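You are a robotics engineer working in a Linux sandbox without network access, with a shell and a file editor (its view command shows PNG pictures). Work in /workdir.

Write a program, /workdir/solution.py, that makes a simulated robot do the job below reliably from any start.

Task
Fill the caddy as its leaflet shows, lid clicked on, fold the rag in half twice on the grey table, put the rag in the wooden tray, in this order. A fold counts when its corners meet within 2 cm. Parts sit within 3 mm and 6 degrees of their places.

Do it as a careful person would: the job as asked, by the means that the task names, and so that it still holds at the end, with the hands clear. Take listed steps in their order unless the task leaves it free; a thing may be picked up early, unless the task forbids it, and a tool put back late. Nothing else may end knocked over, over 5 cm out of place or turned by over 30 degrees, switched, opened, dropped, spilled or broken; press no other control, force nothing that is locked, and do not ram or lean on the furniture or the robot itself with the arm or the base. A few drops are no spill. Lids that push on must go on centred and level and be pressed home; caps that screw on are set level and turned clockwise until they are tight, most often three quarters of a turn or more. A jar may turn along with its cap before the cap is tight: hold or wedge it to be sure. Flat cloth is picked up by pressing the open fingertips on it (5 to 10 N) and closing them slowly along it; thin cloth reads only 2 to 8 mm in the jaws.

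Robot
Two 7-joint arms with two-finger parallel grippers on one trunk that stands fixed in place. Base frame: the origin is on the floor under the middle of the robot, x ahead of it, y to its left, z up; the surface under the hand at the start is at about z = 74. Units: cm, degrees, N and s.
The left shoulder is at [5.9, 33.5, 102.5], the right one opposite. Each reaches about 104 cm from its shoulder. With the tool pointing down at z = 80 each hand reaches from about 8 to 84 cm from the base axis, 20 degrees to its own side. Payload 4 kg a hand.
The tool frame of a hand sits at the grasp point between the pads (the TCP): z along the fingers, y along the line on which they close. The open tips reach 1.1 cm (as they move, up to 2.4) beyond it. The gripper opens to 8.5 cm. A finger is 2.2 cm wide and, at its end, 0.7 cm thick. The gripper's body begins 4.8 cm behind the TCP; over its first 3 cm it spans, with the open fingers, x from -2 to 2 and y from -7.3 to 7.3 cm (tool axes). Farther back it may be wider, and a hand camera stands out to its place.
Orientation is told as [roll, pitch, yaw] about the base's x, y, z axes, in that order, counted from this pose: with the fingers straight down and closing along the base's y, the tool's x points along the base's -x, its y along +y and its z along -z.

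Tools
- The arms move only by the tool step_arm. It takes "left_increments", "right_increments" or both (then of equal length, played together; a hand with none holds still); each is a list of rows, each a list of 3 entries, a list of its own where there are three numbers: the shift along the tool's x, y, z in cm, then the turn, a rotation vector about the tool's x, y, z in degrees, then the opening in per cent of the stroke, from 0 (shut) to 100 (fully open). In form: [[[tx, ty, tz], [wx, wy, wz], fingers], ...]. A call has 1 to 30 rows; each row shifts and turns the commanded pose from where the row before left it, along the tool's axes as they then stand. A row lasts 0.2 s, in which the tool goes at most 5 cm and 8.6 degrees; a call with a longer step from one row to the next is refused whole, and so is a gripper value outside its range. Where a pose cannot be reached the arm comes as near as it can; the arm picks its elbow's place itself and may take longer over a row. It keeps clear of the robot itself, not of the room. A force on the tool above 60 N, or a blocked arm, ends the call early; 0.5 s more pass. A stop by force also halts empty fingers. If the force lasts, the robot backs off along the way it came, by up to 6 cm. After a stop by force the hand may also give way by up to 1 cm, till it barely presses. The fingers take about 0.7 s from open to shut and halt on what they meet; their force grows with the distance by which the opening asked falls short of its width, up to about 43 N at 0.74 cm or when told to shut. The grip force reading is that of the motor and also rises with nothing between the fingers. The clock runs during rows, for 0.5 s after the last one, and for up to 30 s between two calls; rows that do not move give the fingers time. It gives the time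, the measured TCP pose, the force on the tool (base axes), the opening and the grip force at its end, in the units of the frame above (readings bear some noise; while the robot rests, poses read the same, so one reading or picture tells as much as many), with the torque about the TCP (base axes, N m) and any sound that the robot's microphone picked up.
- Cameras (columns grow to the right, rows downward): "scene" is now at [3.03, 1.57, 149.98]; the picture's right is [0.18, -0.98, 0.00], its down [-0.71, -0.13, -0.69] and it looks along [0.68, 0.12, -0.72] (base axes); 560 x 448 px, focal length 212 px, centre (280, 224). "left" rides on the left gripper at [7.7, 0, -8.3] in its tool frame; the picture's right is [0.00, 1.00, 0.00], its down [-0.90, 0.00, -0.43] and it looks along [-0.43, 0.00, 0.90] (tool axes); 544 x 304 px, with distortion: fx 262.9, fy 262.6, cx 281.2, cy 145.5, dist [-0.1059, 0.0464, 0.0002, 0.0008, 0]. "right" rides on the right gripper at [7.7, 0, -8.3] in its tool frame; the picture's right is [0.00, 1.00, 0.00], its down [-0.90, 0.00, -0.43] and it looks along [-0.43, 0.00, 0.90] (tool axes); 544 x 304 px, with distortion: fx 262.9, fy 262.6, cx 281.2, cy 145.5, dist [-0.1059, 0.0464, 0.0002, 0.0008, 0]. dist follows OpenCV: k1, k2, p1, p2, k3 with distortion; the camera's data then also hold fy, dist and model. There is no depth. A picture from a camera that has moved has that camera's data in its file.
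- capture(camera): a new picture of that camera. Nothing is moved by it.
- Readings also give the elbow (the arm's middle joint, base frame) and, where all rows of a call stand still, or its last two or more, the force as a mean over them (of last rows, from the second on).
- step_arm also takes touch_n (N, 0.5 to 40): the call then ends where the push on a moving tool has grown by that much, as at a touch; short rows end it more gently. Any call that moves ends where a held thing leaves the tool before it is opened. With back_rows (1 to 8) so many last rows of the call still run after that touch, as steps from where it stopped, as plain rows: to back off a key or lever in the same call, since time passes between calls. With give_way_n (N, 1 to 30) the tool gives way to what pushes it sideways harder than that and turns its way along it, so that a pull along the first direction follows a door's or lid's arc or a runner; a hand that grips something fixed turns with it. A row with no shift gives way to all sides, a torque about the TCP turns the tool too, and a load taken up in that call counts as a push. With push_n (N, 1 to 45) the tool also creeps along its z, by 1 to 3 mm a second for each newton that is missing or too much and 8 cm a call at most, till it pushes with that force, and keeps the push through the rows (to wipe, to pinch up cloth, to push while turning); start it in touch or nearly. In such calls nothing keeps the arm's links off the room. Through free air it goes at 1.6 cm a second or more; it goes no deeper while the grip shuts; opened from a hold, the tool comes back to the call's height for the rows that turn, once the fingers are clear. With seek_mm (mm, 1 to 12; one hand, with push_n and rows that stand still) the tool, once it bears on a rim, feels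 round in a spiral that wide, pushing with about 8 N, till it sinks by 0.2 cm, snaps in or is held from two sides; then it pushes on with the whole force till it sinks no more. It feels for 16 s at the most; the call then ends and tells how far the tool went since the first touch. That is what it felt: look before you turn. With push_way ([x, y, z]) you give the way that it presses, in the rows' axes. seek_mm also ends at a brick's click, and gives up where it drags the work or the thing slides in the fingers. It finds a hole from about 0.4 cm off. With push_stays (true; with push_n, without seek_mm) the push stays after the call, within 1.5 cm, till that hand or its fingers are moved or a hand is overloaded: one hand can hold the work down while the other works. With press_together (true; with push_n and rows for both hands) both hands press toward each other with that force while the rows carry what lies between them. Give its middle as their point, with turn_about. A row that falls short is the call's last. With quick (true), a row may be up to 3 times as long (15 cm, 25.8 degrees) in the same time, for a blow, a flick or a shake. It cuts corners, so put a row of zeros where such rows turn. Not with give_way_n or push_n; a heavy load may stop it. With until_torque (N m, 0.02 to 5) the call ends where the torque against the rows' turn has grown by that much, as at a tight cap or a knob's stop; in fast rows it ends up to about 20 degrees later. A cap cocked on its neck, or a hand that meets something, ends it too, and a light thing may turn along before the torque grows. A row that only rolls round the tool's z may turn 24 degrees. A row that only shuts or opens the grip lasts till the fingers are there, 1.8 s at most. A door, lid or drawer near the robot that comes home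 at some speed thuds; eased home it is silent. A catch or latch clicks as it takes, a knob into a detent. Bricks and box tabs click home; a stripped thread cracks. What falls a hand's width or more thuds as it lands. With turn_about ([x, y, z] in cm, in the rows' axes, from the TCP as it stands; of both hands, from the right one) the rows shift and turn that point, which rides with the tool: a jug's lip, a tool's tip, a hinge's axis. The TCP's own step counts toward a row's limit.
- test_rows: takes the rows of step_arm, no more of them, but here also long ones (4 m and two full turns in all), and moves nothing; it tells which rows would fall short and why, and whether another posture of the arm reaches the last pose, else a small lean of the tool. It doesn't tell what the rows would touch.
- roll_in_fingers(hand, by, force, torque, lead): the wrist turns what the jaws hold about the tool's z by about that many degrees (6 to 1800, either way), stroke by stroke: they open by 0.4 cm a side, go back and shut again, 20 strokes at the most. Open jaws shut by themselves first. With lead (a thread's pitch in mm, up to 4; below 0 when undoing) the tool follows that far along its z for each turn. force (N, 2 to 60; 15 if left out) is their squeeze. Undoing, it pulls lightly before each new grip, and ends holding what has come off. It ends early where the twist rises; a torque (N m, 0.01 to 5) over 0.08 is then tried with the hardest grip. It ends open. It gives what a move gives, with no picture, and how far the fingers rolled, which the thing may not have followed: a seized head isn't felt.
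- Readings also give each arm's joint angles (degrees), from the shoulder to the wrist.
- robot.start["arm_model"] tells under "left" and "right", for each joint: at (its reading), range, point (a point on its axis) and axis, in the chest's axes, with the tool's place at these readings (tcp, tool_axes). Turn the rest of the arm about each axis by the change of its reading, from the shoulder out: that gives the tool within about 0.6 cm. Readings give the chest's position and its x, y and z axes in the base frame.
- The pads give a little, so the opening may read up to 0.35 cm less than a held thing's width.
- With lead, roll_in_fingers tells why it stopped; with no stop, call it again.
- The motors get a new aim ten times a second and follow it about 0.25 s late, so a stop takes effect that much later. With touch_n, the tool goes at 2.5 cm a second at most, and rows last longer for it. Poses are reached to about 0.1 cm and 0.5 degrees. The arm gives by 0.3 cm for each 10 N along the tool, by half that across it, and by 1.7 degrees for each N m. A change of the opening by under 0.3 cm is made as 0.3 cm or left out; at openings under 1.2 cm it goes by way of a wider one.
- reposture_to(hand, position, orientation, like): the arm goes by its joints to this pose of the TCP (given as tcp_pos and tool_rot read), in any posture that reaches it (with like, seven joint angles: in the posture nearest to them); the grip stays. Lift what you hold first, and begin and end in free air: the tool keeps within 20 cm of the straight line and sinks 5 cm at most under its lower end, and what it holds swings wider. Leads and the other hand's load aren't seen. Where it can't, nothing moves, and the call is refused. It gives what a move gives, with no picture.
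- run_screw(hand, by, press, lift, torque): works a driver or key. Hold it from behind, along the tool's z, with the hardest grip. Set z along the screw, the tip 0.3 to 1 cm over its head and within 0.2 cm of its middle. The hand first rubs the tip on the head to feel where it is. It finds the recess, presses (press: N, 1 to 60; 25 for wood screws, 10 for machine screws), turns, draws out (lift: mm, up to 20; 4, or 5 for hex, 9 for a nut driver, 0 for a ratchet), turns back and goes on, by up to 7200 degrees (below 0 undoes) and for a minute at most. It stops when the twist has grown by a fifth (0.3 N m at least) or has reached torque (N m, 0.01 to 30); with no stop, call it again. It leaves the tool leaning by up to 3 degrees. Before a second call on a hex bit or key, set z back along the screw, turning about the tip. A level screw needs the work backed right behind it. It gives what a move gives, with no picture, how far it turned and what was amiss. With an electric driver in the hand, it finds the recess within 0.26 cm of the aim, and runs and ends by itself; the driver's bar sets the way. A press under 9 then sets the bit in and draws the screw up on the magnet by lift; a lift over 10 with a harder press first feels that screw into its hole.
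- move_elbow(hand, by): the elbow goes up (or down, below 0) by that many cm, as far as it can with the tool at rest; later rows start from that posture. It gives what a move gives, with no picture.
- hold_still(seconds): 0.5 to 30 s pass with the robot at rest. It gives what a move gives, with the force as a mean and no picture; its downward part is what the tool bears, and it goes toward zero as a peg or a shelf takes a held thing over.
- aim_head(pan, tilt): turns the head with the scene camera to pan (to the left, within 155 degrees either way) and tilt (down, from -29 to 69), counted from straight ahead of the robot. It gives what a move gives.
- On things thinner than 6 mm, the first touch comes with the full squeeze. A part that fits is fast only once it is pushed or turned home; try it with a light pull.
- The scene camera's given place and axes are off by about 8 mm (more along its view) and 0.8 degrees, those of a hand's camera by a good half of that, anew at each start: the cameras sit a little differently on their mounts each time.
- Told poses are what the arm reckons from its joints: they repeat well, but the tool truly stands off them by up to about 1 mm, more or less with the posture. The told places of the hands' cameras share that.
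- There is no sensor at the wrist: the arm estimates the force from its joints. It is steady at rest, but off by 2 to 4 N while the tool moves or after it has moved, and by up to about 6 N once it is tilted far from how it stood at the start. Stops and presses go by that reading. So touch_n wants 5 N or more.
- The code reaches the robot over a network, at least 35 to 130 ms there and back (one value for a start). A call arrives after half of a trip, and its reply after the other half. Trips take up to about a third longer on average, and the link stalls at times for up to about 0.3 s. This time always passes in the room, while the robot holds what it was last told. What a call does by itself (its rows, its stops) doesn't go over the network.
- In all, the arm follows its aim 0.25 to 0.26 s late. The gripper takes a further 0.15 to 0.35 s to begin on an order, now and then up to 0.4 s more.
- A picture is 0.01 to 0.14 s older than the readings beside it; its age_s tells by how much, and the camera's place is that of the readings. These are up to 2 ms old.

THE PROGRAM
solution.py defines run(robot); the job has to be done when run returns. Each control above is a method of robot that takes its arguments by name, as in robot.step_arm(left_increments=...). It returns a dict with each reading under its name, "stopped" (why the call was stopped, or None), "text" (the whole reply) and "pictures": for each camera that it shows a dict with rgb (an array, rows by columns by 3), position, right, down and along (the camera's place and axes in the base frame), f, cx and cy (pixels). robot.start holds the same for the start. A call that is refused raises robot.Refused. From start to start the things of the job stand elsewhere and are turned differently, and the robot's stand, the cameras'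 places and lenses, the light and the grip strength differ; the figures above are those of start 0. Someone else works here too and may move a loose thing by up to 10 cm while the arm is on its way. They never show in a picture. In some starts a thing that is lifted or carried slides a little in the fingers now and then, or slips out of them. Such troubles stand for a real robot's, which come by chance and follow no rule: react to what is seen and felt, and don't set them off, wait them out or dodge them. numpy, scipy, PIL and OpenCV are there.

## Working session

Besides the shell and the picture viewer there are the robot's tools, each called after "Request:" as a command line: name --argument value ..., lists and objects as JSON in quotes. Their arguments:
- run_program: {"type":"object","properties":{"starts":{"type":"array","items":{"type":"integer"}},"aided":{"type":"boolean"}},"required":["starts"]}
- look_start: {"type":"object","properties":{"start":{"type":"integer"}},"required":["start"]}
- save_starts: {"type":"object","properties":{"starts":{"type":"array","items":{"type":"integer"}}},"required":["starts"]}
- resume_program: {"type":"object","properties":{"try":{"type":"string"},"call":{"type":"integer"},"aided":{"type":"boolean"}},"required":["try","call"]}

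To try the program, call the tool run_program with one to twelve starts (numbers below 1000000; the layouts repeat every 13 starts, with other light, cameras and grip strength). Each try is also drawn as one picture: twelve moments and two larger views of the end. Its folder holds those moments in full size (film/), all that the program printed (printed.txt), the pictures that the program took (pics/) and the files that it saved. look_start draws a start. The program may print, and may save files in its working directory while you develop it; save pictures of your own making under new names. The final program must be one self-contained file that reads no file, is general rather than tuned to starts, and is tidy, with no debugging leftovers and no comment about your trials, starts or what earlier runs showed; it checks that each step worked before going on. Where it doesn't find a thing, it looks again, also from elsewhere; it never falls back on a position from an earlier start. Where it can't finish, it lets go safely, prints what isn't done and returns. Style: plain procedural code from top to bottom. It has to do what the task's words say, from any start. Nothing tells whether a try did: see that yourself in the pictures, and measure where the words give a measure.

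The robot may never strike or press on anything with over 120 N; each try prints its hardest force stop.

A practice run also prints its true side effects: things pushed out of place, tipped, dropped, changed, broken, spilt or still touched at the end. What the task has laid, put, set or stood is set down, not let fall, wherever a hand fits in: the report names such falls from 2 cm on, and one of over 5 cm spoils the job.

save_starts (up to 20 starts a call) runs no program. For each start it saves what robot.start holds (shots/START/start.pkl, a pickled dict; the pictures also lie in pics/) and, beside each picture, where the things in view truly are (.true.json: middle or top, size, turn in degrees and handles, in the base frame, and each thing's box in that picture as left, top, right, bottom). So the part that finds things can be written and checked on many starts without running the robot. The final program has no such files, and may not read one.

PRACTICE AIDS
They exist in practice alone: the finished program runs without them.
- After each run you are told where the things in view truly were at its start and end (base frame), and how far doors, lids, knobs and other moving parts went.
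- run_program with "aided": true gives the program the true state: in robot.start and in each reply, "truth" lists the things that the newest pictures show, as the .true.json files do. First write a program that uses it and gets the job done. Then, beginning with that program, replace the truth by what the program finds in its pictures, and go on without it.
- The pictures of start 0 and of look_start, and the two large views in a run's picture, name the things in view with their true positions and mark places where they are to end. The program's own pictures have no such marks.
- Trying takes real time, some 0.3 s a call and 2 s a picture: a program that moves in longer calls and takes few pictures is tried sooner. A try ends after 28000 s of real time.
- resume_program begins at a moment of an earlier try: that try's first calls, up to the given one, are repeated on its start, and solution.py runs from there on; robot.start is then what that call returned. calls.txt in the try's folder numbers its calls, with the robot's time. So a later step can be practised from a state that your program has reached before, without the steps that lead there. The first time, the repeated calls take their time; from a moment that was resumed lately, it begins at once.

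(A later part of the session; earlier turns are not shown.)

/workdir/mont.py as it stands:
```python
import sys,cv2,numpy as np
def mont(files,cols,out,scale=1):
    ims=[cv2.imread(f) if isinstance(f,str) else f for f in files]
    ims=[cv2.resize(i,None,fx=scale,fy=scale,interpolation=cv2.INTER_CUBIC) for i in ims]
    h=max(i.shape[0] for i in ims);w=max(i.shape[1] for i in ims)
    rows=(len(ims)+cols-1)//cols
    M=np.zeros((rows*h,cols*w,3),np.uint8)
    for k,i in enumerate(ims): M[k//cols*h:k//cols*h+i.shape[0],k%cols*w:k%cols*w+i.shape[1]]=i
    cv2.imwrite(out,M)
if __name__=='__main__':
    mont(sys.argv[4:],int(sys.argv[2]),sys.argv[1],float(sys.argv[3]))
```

```bash
cd /workdir && cat src/d_find.py
```

```text
# ---------------------------------------------------------------- finding the things

# A shape's origin is the middle of its foot. A part's foot rests at one of its levels: (off the caddy, on it).
# Its patch is what shows from above: colours, length, width (none if it is round) and height.
HANDLE = turned([(0.55, -7.52), (0.7, -7.05), (0.7, 1.5), (0.7, 2.5)])[:, ::-1] + 0.7 * Z
AT_FERRULE = HANDLE[:, 0] > 2
SHAPES = {
    'caddy': {'pieces': [box(19, 11, 0, 1), turned([(3.25, 1), (3.25, 2.8)], -5, 2),
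                         turned([(2.8, 1), (2.8, 2.2)], 5, 2),
                         box(0.8, 3.7, 1, 2.8, -6, -3.4), box(0.8, 3.7, 1, 2.8, 3, -3.4)],
              'holes': [turned([(2.55, 2.78)], -5, 2), turned([(2.15, 2.2)], 5, 2)], 'shaded_below': 0.5,
              'contrast': (1, 0, -1), 'patch': (['wood'], 19, 11, 1.2)},
    'jar': {'pieces': [turned([(2.08, 6)])],
            'contrast': (0, 0, -1), 'levels': ([0], [1]), 'patch': (['white', 'cream', 'warm'], 4.2, None, 5.6)},
    'lid': {'pieces': [turned([(2.6, 0.05), (2.6, 1.4)])],
            'contrast': (1, -1, 0), 'levels': ([0], [1, 6.1]), 'patch': (['red'], 5.2, None, 1)},
    'damper': {'pieces': [turned([(1.85, 3), (1.3, 3.4)])],
               'contrast': (1, -1, 0), 'levels': ([0], [1]), 'patch': (['orange'], 3.5, None, 3)},
    'brush': {'pieces': [HANDLE[~AT_FERRULE | (HANDLE[:, 2] > 0.69)]],
              'holes': [HANDLE[AT_FERRULE & (HANDLE[:, 2] > 1)]],
              'contrast': (-1, 0, 1), 'levels': ([0, 1.15], [1.9]), 'patch': (['blue'], 10, 1.4, 1.8)},
    'tray': {'pieces': [box(27, 23, 0, 3)], 'shaded_below': 0.5,
             'contrast': (1, 0, -1), 'patch': (['beech'], 27, 23, 2)},
}
# The round parts as whole bodies about their middles, for when they have tipped over.
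# The top is told from the foot by weighing the logs of its red, green and blue, the depth of a dark ring on it, and 1.
BODIES = {
    'jar': {'pieces': [turned([(2.4, -3), (2.5, -2.8), (2.5, 1.8)]), turned([(2.25, 1.5), (2.25, 3)])], 'half': 3.0,
            'contrast': None, 'top look': (0, 2, -2, 0, -0.2), 'patch': (['white', 'warm'], 5, None)},
    'lid': {'pieces': [turned([(2.6, -0.7), (2.6, 0.7)])], 'half': 0.7,
            'contrast': (1, -1, 0), 'top look': (0, 0, 0, -3, 0.1), 'patch': (['red'], 4.6, None)},
    'damper': {'pieces': [turned([(2.1, -1.7), (2.1, 0.7), (1.85, 1.3), (1.3, 1.7)])], 'half': 1.7,
               'contrast': (0, 1, -1.5), 'top look': (1, -1, 0, 0, 0), 'patch': (['sponge'], 4, None)},
}
SLIDE, RISE, TURN = np.eye(6)[:2] * 2, np.eye(6)[2:3], np.eye(6)[5:] * 10      # ways in which a fit may move
LOOKOUTS = [(-12, -33, 270, 55), (10, -33, 270, 55), (-2, -46, 270, 50), (0, -24, 270, 45),
            (14, -33, 180, 40), (-8, -36, 180, 40), (4, -40, 270, 38)]     # from the rag: x, y; yaw, distance


def look(target, yaw, distance, pitch=0.0):
    """A picture from at least that far off, with the target in the part that the fingers leave free."""
    for more in range(0, 20, 2):
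        pose = within_reach('right', target, pointing(yaw, pitch), CAMERA + (distance + more) * about(Y, -15.5) @ Z)
        if clearance(*pose, STROKE, obstacles([])) > 1.5:
            break
    try:
        travel(*pose)
    except Trouble as trouble:
        print('Looking from as near as the arm came:', trouble)
    return capture('right')


def stencil(length, breadth, yaw):
    """A filter that gives 1 on a patch of that size with none of its colour around it."""
    ticks = np.arange(-int((length / 2 + 4) / CELL), int((length / 2 + 4) / CELL) + 1) * CELL
    along, across, _ = np.moveaxis(np.stack(np.meshgrid(ticks, ticks, [0.0]), -1)[:, :, 0] @ about(Z, yaw), -1, 0)
    if breadth is None:
        beyond = np.hypot(along, across) - length / 2
    else:
        beyond = np.maximum(np.abs(along) - length / 2, np.abs(across) - breadth / 2)
    inside, around = beyond < -0.1, (beyond > 0.4) & (beyond < 1.6)
    return (inside / inside.sum() - around / around.sum()).astype(np.float32)


def spots(views, patch, centre, half):
    """The likeliest few places and yaws of a patch on which two of the pictures agree, with their scores."""
    colours, length, breadth, height = patch
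    maps = [from_above(view, centre, half + length / 2, height) for view in views]
    yaws, grid, agreed = range(0, 180, 5) if breadth else [0], maps[0][1], []
    masks = [[is_colour(rgb, colour).astype(np.float32) for colour in colours] for rgb, _ in maps]
    for yaw in yaws:
        scores = [np.max([cv2.filter2D(mask, -1, stencil(length, breadth, yaw), borderType=cv2.BORDER_REPLICATE)
                          for mask in kinds], 0) for kinds in masks]
        widened = [cv2.dilate(score, np.ones((3, 3))) for score in scores]
        agreed.append(scores[0] if len(views) == 1 else np.sort(widened, 0)[-2])
    best, found = np.max(agreed, 0), []
    while best.max() > 0.3 and len(found) < 6:
        row, column = np.unravel_index(best.argmax(), best.shape)
        yaw = yaws[np.argmax([scores[row, column] for scores in agreed])]
        found.append((np.r_[flat(grid[row, column]), 0, 0, yaw], best.max()))
        best[np.linalg.norm(grid - grid[row, column], axis=2) < 0.7 * length] = 0
    return found


def right_way_round(view, name, rough):
    """A full pose from a patch: the outline tells how caddy and tray are turned, the bristles how the brush is."""
    choices = [rough + [0, 0, 0, 0, 0, turn] for turn in (0, 90 if name == 'tray' else 180)]
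    if name in ('caddy', 'tray'):
        fits = [fit([view], SHAPES[name], pose, np.vstack([SLIDE, TURN])) for pose in choices]
        return max(fits, key=lambda found: found[1])[0]
    if name == 'brush':
        choices = [np.r_[placed([2.5, 0, 1.15], pose), pose[3:]] for pose in choices]
        tuft = np.array([[[x, y, 0.7] for x in np.linspace(5, 7, 9)] for y in np.linspace(-0.4, 0.4, 5)])
        return max(choices, key=lambda pose: is_colour(
            sample(view, to_pixels(view, tuft @ about(Z, -pose[5]) + pose[:3])), 'cream').mean())
    return rough


def settle(views, name, pose):
    """Fits a thing to the pictures, at the nearest of its levels; gives its pose and the share that fits."""
    shape, ways = SHAPES[name], SLIDE if name in BODIES else np.vstack([SLIDE, TURN])
    if 'levels' in shape:
        pose, caddy = fit(views, shape, pose, np.vstack([ways, RISE]))[0], state['pose']['caddy']
        on_caddy = np.all(np.abs((pose - caddy)[:3] @ about(Z, caddy[5]))[:2] < SHAPES['caddy']['pieces'][0].max(0)[:2])
        pose[2] = min(TABLE + np.array(shape['levels'][int(on_caddy)]), key=lambda level: abs(level - 0.15 - pose[2]))
    return fit(views, shape, pose, ways, (6, 3, 2))


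def search(views, name, centre, half):
    """The pose of a thing whose patch and outline both show within that square; or None."""
    best, found = 0.33, None
    for rough, score in spots(views, SHAPES[name]['patch'], centre, half):
        nearest = sorted(views, key=lambda view: np.linalg.norm(to_pixels(view, rough[:3]) - [280, 100]))[:2]
        pose, share = settle(nearest, name, right_way_round(nearest[0], name, rough))
        if score * share > best:
            best, found = score * share, pose
    if found is not None: note_fit(name, found, best, 'search')  #dbg
    return found


def lookout_pictures(views):
    """Gives two pictures of the table's right half, then one more from a new place each time."""
    for count, (x, y, yaw, distance) in enumerate(LOOKOUTS, 1):
        if len(views) < count:
            views.append(look(state['middle'] + [x, y, 0], yaw, distance))
        if count > 1:
            yield views[:count]


def survey(names, views):
    """Finds things wherever they stand on the right half of the table."""
    missing = list(names)
    for pictures in lookout_pictures(views):
        for name in list(missing):
            pose = search(pictures, name, state['middle'] + [6, -30, 0], 40)
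            if pose is not None:
                state['pose'][name] = pose
                missing.remove(name)
        if not missing:
            return
    raise Trouble('the ' + ' and the '.join(missing) + ' cannot be found')


def measure(view, name, least=0.5):
    """Renews a thing's pose from a close picture, even if it was moved; tells whether it was seen."""
    known = state['pose'][name]
    pose, share = settle([view], name, known)
    if share < 0.6:
        nearer = fit([view], SHAPES[name], known, SLIDE, (40, 25, 12))[0]
        pose, share = max((pose, share), settle([view], name, nearer), key=lambda found: found[1])
    note_fit(name, pose, share, '')  #dbg
    if share < least:
        pose = search([view], name, known, 13)
    if pose is not None:
        state['pose'][name] = np.r_[pose[:5], known[5]] if name in BODIES else pose
    return pose is not None


def looks_like_top(views, body, pose, end):
    """Above 0 if one end of a round body looks like its top in the pictures that face it, below 0 if not."""
    face = placed(turned([(radius, body['half'] * end) for radius in (0.9, 1.6, 2.0, 2.3)]), pose).reshape(4, -1, 3)
    way = placed(end * Z, pose) - pose[:3]
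    rings = [np.log(sample(view, to_pixels(view, face)) + 10) for view in views
             if way @ unit(view['position'] - pose[:3]) > 0.25]
    looks = [np.r_[logs[0].mean(0), (logs[[0, -1]].min(0) - logs.min(0))[:, 0].mean(), 1] @ body['top look']
             for logs in rings if np.isfinite(logs).all()]
    return np.clip(np.mean(looks), -0.12, 0.12) if looks else 0


def find_tipped(views, name, near):
    """The middle of a round part that lies anyhow near that place, and the way its top points; or None."""
    body, freedom = BODIES[name], np.vstack([SLIDE, RISE, np.eye(6)[4:] * 25])
    best, found = 0.8, None
    for height in (2.7, 4.3):
        for rough, colours_fit in spots(views, body['patch'] + (height,), near, 13)[:2]:
            for tilt, yaw in [(180, 0)] + [(tilt, yaw) for tilt in (40, 90) for yaw in range(0, 360, 45)]:
                pose, share = fit(views, body, np.r_[rough[:2], TABLE + height, 0, tilt, yaw], freedom, (12, 8, 5, 3))
                score = share + colours_fit / 2 + sum(end * looks_like_top(views, body, pose, end) for end in (1, -1))
                if score > best and placed(body['pieces'][0], pose)[:, 2].min() > TABLE - 0.6:
                    best, found = score, (pose[:3], placed(Z, pose) - pose[:3])
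    note_tipped(name, found, best)  #dbg
    return found


def calibrate(far_views):
    """Finds the right camera's mounting error by looking at the caddy from three sides."""
    shape, ways = SHAPES['caddy'], np.vstack([SLIDE, TURN])
    pose, views = state['pose']['caddy'], []
    for twist, distance in ((90, 25), (0, 21), (-90, 25)):
        views.append(look(pose[:3] + Z, easy_yaw('right', pose[:3]) + twist, distance, 15.5))
    pose, fix = right_way_round(views[0], 'caddy', pose), np.zeros(6)
    for reach in (30, 20, 12, 6, 3, 2):
        state['fix']['right'] = fix
        pairs, shares = zip(*[match(view, shape, pose, reach) for view in views + far_views])
        step = solve(lambda s: np.concatenate([misses(p, pose + s[6:] @ ways, fix + s[:6]) for p in pairs]),
                     np.r_[[0.5] * 6, 1, 1, 1], reach / 2)
        pose, fix = pose + step[6:] @ ways, fix + step[:6]
    note('= calib', fix, np.array(shares))  #dbg
    note_fit('caddy', pose, 0, 'calib')  #dbg
    worked = min(shares[:3]) > 0.35
    state['pose']['caddy'], state['fix']['right'] = pose, fix * worked
    return worked
```

```bash
cd /workdir && cat src/e_caddy.py
```

```text
# ---------------------------------------------------------------- filling the caddy

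# In the leaflet's order. Heights are over a part's foot; the place is its foot's, in the axes of its base,
# whose rim stands that much higher. The label and the bristles point the leaflet's way at the caddy's yaw.
PARTS = {
    'jar': dict(width=5.0, opening=7.5, tips=3.3, top=6.0, base='caddy', place=(-5, 2, 1), rim=1.8),
    'lid': dict(width=5.2, opening=7.2, tips=0.35, top=1.4, base='jar', place=(0, 0, 5.1), rim=1.0),
    'damper': dict(width=4.2, opening=6.2, tips=1.6, top=3.4, base='caddy', place=(5, 2, 1), rim=1.3),
    'brush': dict(width=1.4, opening=3.4, tips=-0.1, top=1.4, base='caddy', place=(0, -3.4, 1.9), rim=0.9),
}
KEYED = ('jar', 'brush')
HOVER = 12.0
SIGHT = CAMERA + 14 * about(Y, -8.5) @ Z    # where the camera sees a place past a held part, in tool axes


def place_of(name):
    """The pose at which a part is to end."""
    base = state['pose'][PARTS[name]['base']]
    return np.r_[placed(PARTS[name]['place'], base), base[3:]]


def obstacles(but):
    """Upright cylinders (x, y, radius, top) round the things and round the leaflet behind the rag."""
    posts = [(state['middle'][0] + x, state['middle'][1] + y, 3, TABLE + top)
             for x, top in ((19, 8), (22, 17), (25, 27), (30, 27)) for y in range(-21, 22, 3)]
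    for name in set(state['pose']) - set(but):
        pose = state['pose'][name]
        if name == 'caddy':
            plate = [(x, y, 3, 1) for x in np.linspace(-7, 7, 5) for y in (-3, 3)]
            raised = [(-5, 2, 3.25, 2.8), (5, 2, 2.8, 2.2), (-6, -3.4, 1.9, 2.8), (3, -3.4, 1.9, 2.8)]
            posts += [(*placed([x, y, 0], pose)[:2], radius, TABLE + top) for x, y, radius, top in plate + raised]
        elif name in ('brush', 'rest'):
            posts += [(*placed([x, 0, 0], pose)[:2], 1.8, pose[2] + 1.4) for x in np.linspace(-6, 6, 7)]
        elif name in PARTS:
            posts.append((*pose[:2], PARTS[name]['width'] / 2, pose[2] + PARTS[name]['top']))
    return np.array(posts)


def clearance(position, axes, opening, posts):
    """The least gap between the right hand at that pose and the obstacles."""
    tip, side = tip_length(opening), opening / 2
    layers = [(1.1, side, tip), (1.1, side + 0.9, tip), (1.3, side + 1.5, tip - 1.5), (1.5, side + 2.6, tip - 3),
              (2, 3.5, -4.2), (2, 7.3, -4.2), (5, 6, -12), (6, 6, -22)]
    hand = [(x, y, z) for deep, wide, z in layers for x in (-deep, 0, deep) for y in (-wide, wide)]
    hand += [(x, y, -5.3) for x in (5.2, 10.2) for y in (-5.3, -1.8, 1.8, 5.3)]
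    points = (position + np.array(hand) @ axes.T)[:, None]
    beside = np.linalg.norm(points[..., :2] - posts[:, :2], axis=2) - posts[:, 2]
    return np.maximum(beside, points[..., 2] - posts[:, 3]).min()


def hold_point(name, pose, pitch):
    """Where the fingers meet a part that stands at that pose."""
    return np.r_[pose[:2], max(pose[2] + PARTS[name]['tips'], TABLE + 0.1) + 1.1 * abs(np.sin(np.radians(pitch))) + 0.5]


def grasp_pose(name, point, yaw, pitch):
    """The tool pose that holds a part at that point."""
    axes = pointing(yaw, pitch)
    return point - axes[:, 2] * (tip_length(PARTS[name]['width']) - 0.5), axes


def rate_grasp(name, point, yaw, pitch, posts):
    """How good a grasp is: room round the hand counts most, then an easy wrist."""
    position, axes = grasp_pose(name, point, yaw, pitch)
    twist = abs(wrap(yaw - easy_yaw('right', position)))
    lengths = [stretch('right', position + by, axes) for by in (0, 5 * Z, -HOVER * axes[:, 2])]
    sighting = stretch('right', np.r_[(point - axes @ SIGHT)[:2], position[2]], axes)
    if twist > 155 or min(lengths + [sighting + 1]) < 26 or max(lengths) > 70.5:
        return -np.inf
    return min(clearance(position, axes, PARTS[name]['opening'], posts), 1.8) - twist / 400 - abs(pitch) / 40


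def choose_grasp(name):
    """The yaw and pitch with which to take a part, and the yaw with which to set it down."""
    pose, place = state['pose'][name], place_of(name)
    under = ['jar'] if name == 'lid' else []
    on_caddy = ['caddy'] + under if np.linalg.norm((pose - place)[:2]) < 2 else []
    here, there = obstacles([name] + on_caddy + ['rest'] * (name == 'brush')), obstacles([name, 'caddy'] + under)
    turn = place[5] - pose[5] if name in KEYED else 0
    yaws = pose[5] + np.arange(0, 360, 180 if name == 'brush' else 10)
    options = []
    for pitch in (0, 8, -8, 14, -14, 20, -20, 26, 32, 40):
        taking = [rate_grasp(name, hold_point(name, pose, pitch), yaw, pitch, here) for yaw in yaws]
        setting = [rate_grasp(name, hold_point(name, place, pitch), yaw + turn, pitch, there) for yaw in yaws]
        for i, yaw in enumerate(yaws):
            j = i if name in KEYED else int(np.argmax(setting))
            options.append((taking[i] + setting[j], yaw, pitch, yaws[j] + turn))
    rating, yaw, pitch, last_yaw = max(options)
    note('= plan', name, np.array([rating, yaw % 360, pitch, last_yaw % 360]))  #dbg
    if rating == -np.inf:
        raise Trouble('the ' + name + ' is out of reach')
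    return yaw, pitch, last_yaw


def read_label(sides=None):
    """Renews the jar's yaw from its green label, seen from these sides."""
    jar, angles = state['pose']['jar'], np.arange(360)
    outward = np.stack([np.cos(np.radians(angles)), np.sin(np.radians(angles)), 0 * angles], -1)
    votes, easy = np.zeros(360), easy_yaw('right', jar[:3])
    for side in easy + np.array([75, -75]) if sides is None else sides:
        view = look(jar[:3] + 3.5 * Z, easy + np.clip(wrap(side + 180 - easy), -150, 150), 21, -28)
        pose, share = fit([view], SHAPES['jar'], jar, SLIDE, (8, 4, 2))
        note_fit('jar', pose, share, 'label')  #dbg
        if share < 0.5:
            raise Trouble('the jar is not where it was seen')
        wall = pose[:3] + 2.5 * outward + np.linspace(2.4, 4.0, 17)[:, None, None] * Z
        green = np.minimum(is_colour(sample(view, to_pixels(view, wall)), 'green').mean(0) * 3, 1)
        to_camera = (mount(view)[0] - wall[0]) * [1, 1, 0]
        facing = (to_camera * outward).sum(1) / np.linalg.norm(to_camera, axis=1)
        votes += np.maximum(facing - 0.3, 0) * (2 * green - 1)
    on_label = np.clip((59 - np.abs(wrap(angles - angles[:, None] + 90))) / 6 + 0.5, 0, 1)
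    jar[5] = (on_label @ votes).argmax()
    note_fit('jar', jar, (on_label @ votes).max(), 'yaw')  #dbg


def hover_over(name):
    """Brings the open hand over a part, following it if it has been moved; gives the grasp."""
    for _ in range(5):
        known = state['pose'][name].copy()
        yaw, pitch, last_yaw = choose_grasp(name)
        position, axes = grasp_pose(name, hold_point(name, known, pitch), yaw, pitch)
        travel(position - HOVER * axes[:, 2], axes, PARTS[name]['opening'])
        if not measure(capture('right'), name):
            survey([name], [])
        elif np.linalg.norm((state['pose'][name] - known)[:2]) < 1:
            return yaw + wrap(state['pose'][name][5] - known[5]), pitch, last_yaw
        if name == 'jar':
            read_label()
    raise Trouble('the ' + name + ' cannot be measured')


def take(name, position, axes):
    """Grips a part with the tool at that pose and lifts it a little."""
    part = PARTS[name]
    move({'right': [(position - (part['top'] - part['tips'] + 1.5) * axes[:, 2], axes, part['opening'])]})
    for _ in range(2):
        move({'right': [(position, axes, part['opening'])]}, step=0.5, touch_n=8)
        if np.linalg.norm(tool('right')[0] - position) < 0.3:
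            break
    else:
        raise Trouble('the fingers met something beside the ' + name)
    jaws(['right'], np.maximum(part['width'] + np.array([0.5, 0, -0.3, -0.9, -1.5, -1.5]), 0.5))
    if abs(width('right') - part['width']) > 0.45:
        raise Trouble('the jaws missed the ' + name)
    state['taken'] = position, axes
    shift('right', 1.2 * Z, step=0.6)


def is_holding():
    return state['taken'] is not None and width('right') > state['opening']['right'] + 0.4


def carry(name, position, axes, foot):
    """Takes the held part close to its place, low over the table till something tall is in its way."""
    start, start_axes = tool('right')
    posts, grip = obstacles([name]), state['opening']['right']
    tall, reach = posts[posts[:, 3] > TABLE + 3.5], 9 if name == 'brush' else 4
    low, high = TABLE + np.array([4.2, 8.6]) - (axes @ foot)[2]
    way = np.linspace(np.r_[start, attitude('right', start, start_axes)],
                      np.r_[position, attitude('right', position, axes)], 25)
    way = [(np.r_[p[:2], low], about(p[3:6], 1) @ pointing(p[6]), grip) for p in way]
    free = [clearance(p, a, PARTS[name]['width'], posts) > 0.7
            and np.all(np.linalg.norm(p[:2] - tall[:, :2], axis=1) > tall[:, 2] + reach)
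            for p, a, _ in way + [(np.r_[place_of(name)[:2], low], axes, grip)]]
    if all(free):
        path = [way[0], way[-1]]
    else:
        last = way[max(free.index(False) - 1, 0)]
        path = ([way[0], last] if free[0] else []) + [(np.r_[p[:2], high], a, grip) for p, a, _ in (last, way[-1])]
    move({'right': path}, step=2.5)
    if not is_holding():
        raise Trouble('the ' + name + ' has slipped out')


def renew_seated():
    for name in state['seated']:
        state['pose'][name] = place_of(name)


def find_base(view, name):
    """Renews the pose of a part's base and of what sits on it; tells whether it stands where it stood."""
    base = PARTS[name]['base']
    known = state['pose'][base].copy()
    if not measure(view, base, 0.3):
        raise Trouble('the ' + base + ' is not where it was seen')
    if base == 'caddy':
        renew_seated()
    return np.linalg.norm((state['pose'][base] - known)[:2]) < 1


def held_foot(view, name, foot):
    """Where the held part's foot is, in tool axes, now that it may have slid in the fingers."""
    position, axes = tool('right')
    guess = np.r_[position + axes @ foot, 0, 0, place_of(name)[5]]
    tries = [(sunk, (6, 3, 2)) for sunk in np.arange(-0.5, 2.1, 0.5)] + [(0, (20, 10, 5, 3, 2))]
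    held, share = max((fit([view], SHAPES[name], guess - np.r_[sunk * Z, 0, 0, 0], np.eye(6)[:3] * 0.5, reaches)
                       for sunk, reaches in tries), key=lambda found: found[1])
    note_fit(name, held, share, 'held', guess)  #dbg
    return axes.T @ (held[:3] - position) if share > 0.3 else foot


def line_up(name, foot, last_yaw, pitch):
    """Sees the held part and its place in one picture; gives the tool pose that seats the part."""
    planned = place_of(name)[5]
    for _ in range(4):
        axes = pointing(last_yaw + (place_of(name)[5] - planned) * (name in KEYED), pitch)
        carry(name, place_of(name)[:3] - axes @ SIGHT, axes, foot)
        view = capture('right')
        foot = held_foot(view, name, foot)
        if find_base(view, name):
            axes = pointing(last_yaw + (place_of(name)[5] - planned) * (name in KEYED), pitch)
            return place_of(name)[:3] - axes @ foot, axes, foot
    raise Trouble('the caddy cannot be measured')


def is_on_rim(name, foot):
    """Whether the held part is still too high to be in its place."""
    position, axes = tool('right')
    return (position + axes @ foot)[2] > place_of(name)[2] + 0.15 + PARTS[name]['rim'] / 2


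def set_down(name, foot, last_yaw, pitch):
    """Lowers the held part into its place, feeling for it if it bears on the rim, and lets go."""
    part, grip = PARTS[name], state['opening']['right']
    for _ in range(3):
        position, axes, foot = line_up(name, foot, last_yaw, pitch)
        move({'right': [(np.r_[position[:2], tool('right')[0][2]], axes, grip)]}, step=2)
        move({'right': [(position + (part['rim'] + 0.8) * Z, axes, grip)]}, step=2)
        for _ in range(3):
            move({'right': [(position - 0.8 * Z, axes, grip)]}, step=0.25, touch_n=6)
            note('= touch', name, tool('right')[0] - position, state['reply']['right_wrist_force'], state['snapped'])  #dbg
            if not is_on_rim(name, foot) or state['reply']['right_wrist_force'][2] > 4:
                break
        if is_on_rim(name, foot):
            foot = held_foot(capture('right'), name, foot)
        if is_on_rim(name, foot):
            jaws(['right'], [grip] * 5, push_n=10, seek_mm=5, push_way=(axes.T @ -Z).tolist())
            note('= SEEK', name, tool('right')[0] - position, state['reply']['stopped'])  #dbg
        if not is_on_rim(name, foot):
            jaws(['right'], part['width'] + np.array([0, 1.2, 1.2, 1.2]))
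            state['taken'], state['pose'][name] = None, place_of(name)
            shift('right', (part['top'] - part['tips'] + 1.5) * Z, step=1.5)
            return
        shift('right', 2 * Z, step=1)
    raise Trouble('the ' + name + ' does not go into its place')


def press_lid():
    """Presses the lid home with the shut fingertips; tells whether it has clicked."""
    top = state['pose']['lid'][:3] + PARTS['lid']['top'] * Z
    position, axes = within_reach('right', top, pointing(attitude('right', *tool('right'))[3]))
    move({'right': [(position + 2 * Z, axes, 0)] * 4 + [(position + 0.8 * Z, axes, 0)]}, step=1)
    for force in (25, 40):
        jaws(['right'], [0] * 10, push_n=force)
        note('= press', force, tool('right')[0] - position, state['snapped'])  #dbg
        if state['snapped']:
            break
    shift('right', 3 * Z, step=1.5)
    return state['snapped']


def is_in_place(name):
    """Looks at a part that was set down, together with its base."""
    axes = tool('right')[1]
    travel(hold_point(name, place_of(name), 0) - (HOVER + 3.5) * axes[:, 2], axes, STROKE)
    view = capture('right')
    if not (measure(view, name, 0.35) and (name == 'lid' or find_base(view, name))):
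        return False
    if name == 'jar':
        read_label(state['pose']['caddy'][5] - 90 + np.array([-45, 45]))
    error = state['pose'][name] - place_of(name)
    note('= check', name, error[:3], wrap(error[5]).round(1))  #dbg
    turned_right = name not in KEYED or abs(wrap(error[5])) < 3.5
    return np.linalg.norm(error[:2]) < (0.2 if name == 'brush' else 0.45) and abs(error[2]) < 0.7 and turned_right


def lower_and_open():
    """Lowers a part that is in the jaws till it bears, opens them and draws the hand back."""
    if is_holding():
        shift('right', (TABLE + 1 - tool('right')[0][2]) * Z, step=0.4, touch_n=6)
    state['taken'] = None
    jaws(['right'], [min(max(state['opening']['right'], width('right') + 2), STROKE)] * 4)
    shift('right', -5 * tool('right')[1][:, 2] + 2 * Z, step=1.5)


def put_back(name):
    """Frees the hand after a trouble; a part that is still held goes back to where it was taken."""
    if is_holding():
        (position, axes), (here, axes_here), grip = state['taken'], tool('right'), state['opening']['right']
        level = max(here[2], position[2]) + 4
        path = [(np.r_[here[:2], level], axes_here, grip), (np.r_[position[:2], level], axes, grip)]
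        try:
            move({'right': path}, step=2)
        except Trouble as trouble:
            print('On the way back:', trouble)
    if state['taken']:
        state['pose'][name] = np.r_[flat(tool('right')[0]), state['pose'][name][3:]]
    lower_and_open()


def stand_up(name, middle, top):
    """Grips a tipped part across its axis, turns it toward upright and sets it down where there is most room."""
    tilt, posts = np.degrees(np.arccos(top[2])), obstacles([name])
    point, options = np.r_[middle[:2], max(middle[2], TABLE + 1.8)], []
    for yaw, way in ((bearing(top) + 180, 1), (bearing(top), -1)):
        for pitch in range(-24, 65, 8):
            last_pitch = np.clip(pitch + way * tilt, -24, 64)
            undone = np.interp(tilt - abs(last_pitch - pitch), [0, 30, 90, 115, 180], [0, 1.5, 2, 4, 6])
            options += [(rate_grasp(name, point, yaw + askew, pitch, posts) - undone - abs(askew) / 20,
                         yaw + askew, pitch, last_pitch) for askew in (0, -12, 12, -25, 25)]
    rating, yaw, pitch, last_pitch = max(options)
    if rating == -np.inf:
        raise Trouble('the tipped ' + name + ' is out of reach')
    spot = max((state['middle'] + [x, y, BODIES[name]['half']] for x in range(-4, 17, 2) for y in range(-36, -25, 2)),
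               key=lambda p: np.min(np.linalg.norm(p[:2] - posts[:, :2], axis=1) - posts[:, 2] - posts[:, 3] / 3))
    last_yaw = max(easy_yaw('right', spot) + np.r_[-130:-50:10, 60:140:10],
                   key=lambda yaw: rate_grasp(name, spot, yaw, last_pitch, posts))
    note('= stand', name, np.array([rating, yaw % 360, pitch, last_yaw, last_pitch]), spot)  #dbg
    position, axes = grasp_pose(name, point, yaw, pitch)
    travel(*within_reach('right', point + 11 * Z, pointing(yaw)), PARTS[name]['opening'])
    take(name, position, axes)
    grip = state['opening']['right']
    move({'right': [(position + 5 * Z, axes, grip),
                    (*within_reach('right', point + 7 * Z, pointing(yaw)), grip),
                    (*within_reach('right', flat(spot) + 9 * Z, pointing(last_yaw)), grip),
                    (*grasp_pose(name, spot + 4 * Z, last_yaw, last_pitch), grip)]}, step=3)
    state['pose'][name][:3] = flat(spot)
    lower_and_open()
    travel(*within_reach('right', spot + 14 * Z, pointing(last_yaw)))


def likely_places(name):
    """Where a round part may be: where it was last known, then wherever its colours show on the table."""
    yield flat(state['pose'][name])
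    views = next(lookout_pictures([]))
    for rough, _ in spots(views, BODIES[name]['patch'] + (2.3,), state['middle'] + [6, -30, 0], 40):
        yield rough[:3]


def recover(name):
    """Finds a round part again after a trouble and, if it has tipped over, stands it up."""
    body = BODIES[name]
    for _ in range(5):
        for near in likely_places(name):
            views = [look(near + 3 * Z, easy_yaw('right', near) + twist, 32, -15) for twist in (120, 0, -120)]
            pose = search(views, name, near, 13)
            if (pose is not None and settle(views, name, pose)[1] > 0.5
                    and looks_like_top(views, body, pose + np.r_[body['half'] * Z, 0, 0, 0], 1) > -0.04):
                state['pose'][name] = pose
                return
            found = find_tipped(views, name, near)
            if found is not None:
                break
        else:
            raise Trouble('the ' + name + ' cannot be found')
        state['pose'][name][:3] = found[0] - body['half'] * Z
        stand_up(name, *found)
    raise Trouble('the ' + name + ' does not stand')


def find_caddy_again():
    """Renews the caddy's pose after a trouble."""
    caddy = state['pose']['caddy'][:3]
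    travel(PARKED['right'], pointing(180))
    unwind('right', PARKED['right'])
    if not measure(look(caddy, easy_yaw('right', caddy), 40, 10), 'caddy', 0.4):
        survey(['caddy'], [])
    renew_seated()


def install(name):
    """Moves a part to its place in the caddy, trying again till it is seen to sit there."""
    troubled = False
    for _ in range(7):
        try:
            if troubled:
                find_caddy_again()
            if troubled and name in BODIES:
                recover(name)
            troubled = False
            if name == 'jar':
                read_label()
            yaw, pitch, last_yaw = hover_over(name)
            position, axes = grasp_pose(name, hold_point(name, state['pose'][name], pitch), yaw, pitch)
            take(name, position, axes)
            set_down(name, axes.T @ (state['pose'][name][:3] - position), last_yaw, pitch)
            clicked = name != 'lid' or press_lid()
            if is_in_place(name) and clicked:
                state['seated'].append(name)
                return
        except Trouble as trouble:
            print('Trying again:', trouble)
            troubled = True
            put_back(name)
    raise Trouble('the ' + name + ' is not in its place')


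def fill_caddy():
    """Finds the caddy and its parts, and puts them in one by one."""
    for _ in range(3):
        views = []
        survey(['caddy'], views)
        if calibrate(views[:2]):
            break
    else:
        raise Trouble('the camera cannot be set by the caddy')
    survey(PARTS, views)
    state['pose']['rest'] = state['pose']['brush'].copy()
    for name in PARTS:
        install(name)
```

```bash
cd /workdir && ls runs/054_start107/pics | grep png | tr '\n' ' '; echo; cat runs/054_start107/calls.txt | sed -n 60,135p | cut -c1-140; ls runs/054_start107 runs/054_start107/film; cat g27.py
```

```text
000_left.png 000_right.png 000_scene.png 006_scene.png 009_right.png 013_right.png 017_right.png 020_right.png 024_right.png 028_right.png 033_right.png 037_right.png 046_right.png 054_right.png 061_right.png 066_right.png 071_right.png 074_right.png 079_right.png 083_right.png 097_right.png 101_right.png 104_right.png 108_right.png 121_right.png 125_right.png 128_right.png 132_right.png 135_right.png 143_right.png 146_right.png 150_right.png 153_right.png 156_right.png 164_right.png 167_right.png 171_right.png 174_right.png 177_right.png 185_right.png 188_right.png 191_right.png 195_right.png 198_right.png 
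60 108.7 s capture
61 115.3 s step_arm
62 116.2 s step_arm
63 117.3 s hold_still
64 117.3 s capture
65 121.4 s step_arm
66 122.4 s hold_still
67 122.5 s capture
68 123.5 s step_arm
69 125.8 s step_arm
70 128.4 s step_arm
71 129.5 s step_arm
72 130.7 s step_arm
73 132.7 s step_arm
74 134.3 s step_arm
75 136.0 s step_arm
76 138.2 s reposture_to
77 139.3 s step_arm
78 140.3 s hold_still
79 140.4 s capture
80 144.4 s step_arm
81 145.4 s hold_still
82 145.5 s capture
83 149.6 s step_arm
84 150.7 s hold_still
85 150.7 s capture
86 154.9 s step_arm
87 155.9 s hold_still
88 156.0 s capture
89 167.4 s step_arm
90 168.6 s step_arm
91 170.9 s step_arm
92 173.4 s step_arm
93 175.8 s step_arm
94 177.3 s step_arm
95 179.6 s step_arm
96 180.8 s reposture_to
97 182.1 s step_arm
98 183.1 s hold_still
99 183.1 s capture
100 187.1 s step_arm
101 188.2 s hold_still
102 188.2 s capture
103 192.4 s step_arm
104 193.4 s hold_still
105 193.4 s capture
106 197.6 s step_arm
107 198.6 s hold_still
108 198.7 s capture
109 200.9 s step_arm
110 202.0 s hold_still
111 202.0 s capture
112 203.8 s step_arm
113 205.3 s step_arm
114 208.9 s step_arm
115 210.0 s reposture_to
116 211.2 s step_arm
117 212.2 s hold_still
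118 212.4 s capture
119 216.4 s step_arm
120 217.4 s hold_still
121 217.4 s capture
122 221.6 s step_arm
123 222.6 s hold_still
124 222.7 s capture
125 226.8 s step_arm
126 227.9 s hold_still
127 227.9 s capture
128 230.1 s step_arm
129 231.1 s hold_still
130 231.1 s capture
131 232.5 s step_arm
132 234.1 s step_arm
133 237.6 s step_arm
134 238.7 s reposture_to
135 240.0 s step_arm
runs/054_start107:
calls.txt
film
film.png
pics
printed.txt
solution.py

runs/054_start107/film:
00_0s.png
01_19s.png
02_38s.png
03_59s.png
04_75s.png
05_103s.png
06_121s.png
07_144s.png
08_177s.png
09_209s.png
10_251s.png
11_298s.png
import sys,cv2,numpy as np
from mont import mont
ims=[]
for f in sys.argv[3:]:
    f,*box=f.split(':')
    im=cv2.imread('runs/'+f)
    if box:
        x0,y0,x1,y1=map(int,box[0].split(','));im=im[y0:y1,x0:x1];im=cv2.resize(im,(560,int(560*(y1-y0)/(x1-x0))),interpolation=cv2.INTER_CUBIC)
    ims.append(im)
mont(ims,int(sys.argv[1]),'v/a.png',float(sys.argv[2]))
```

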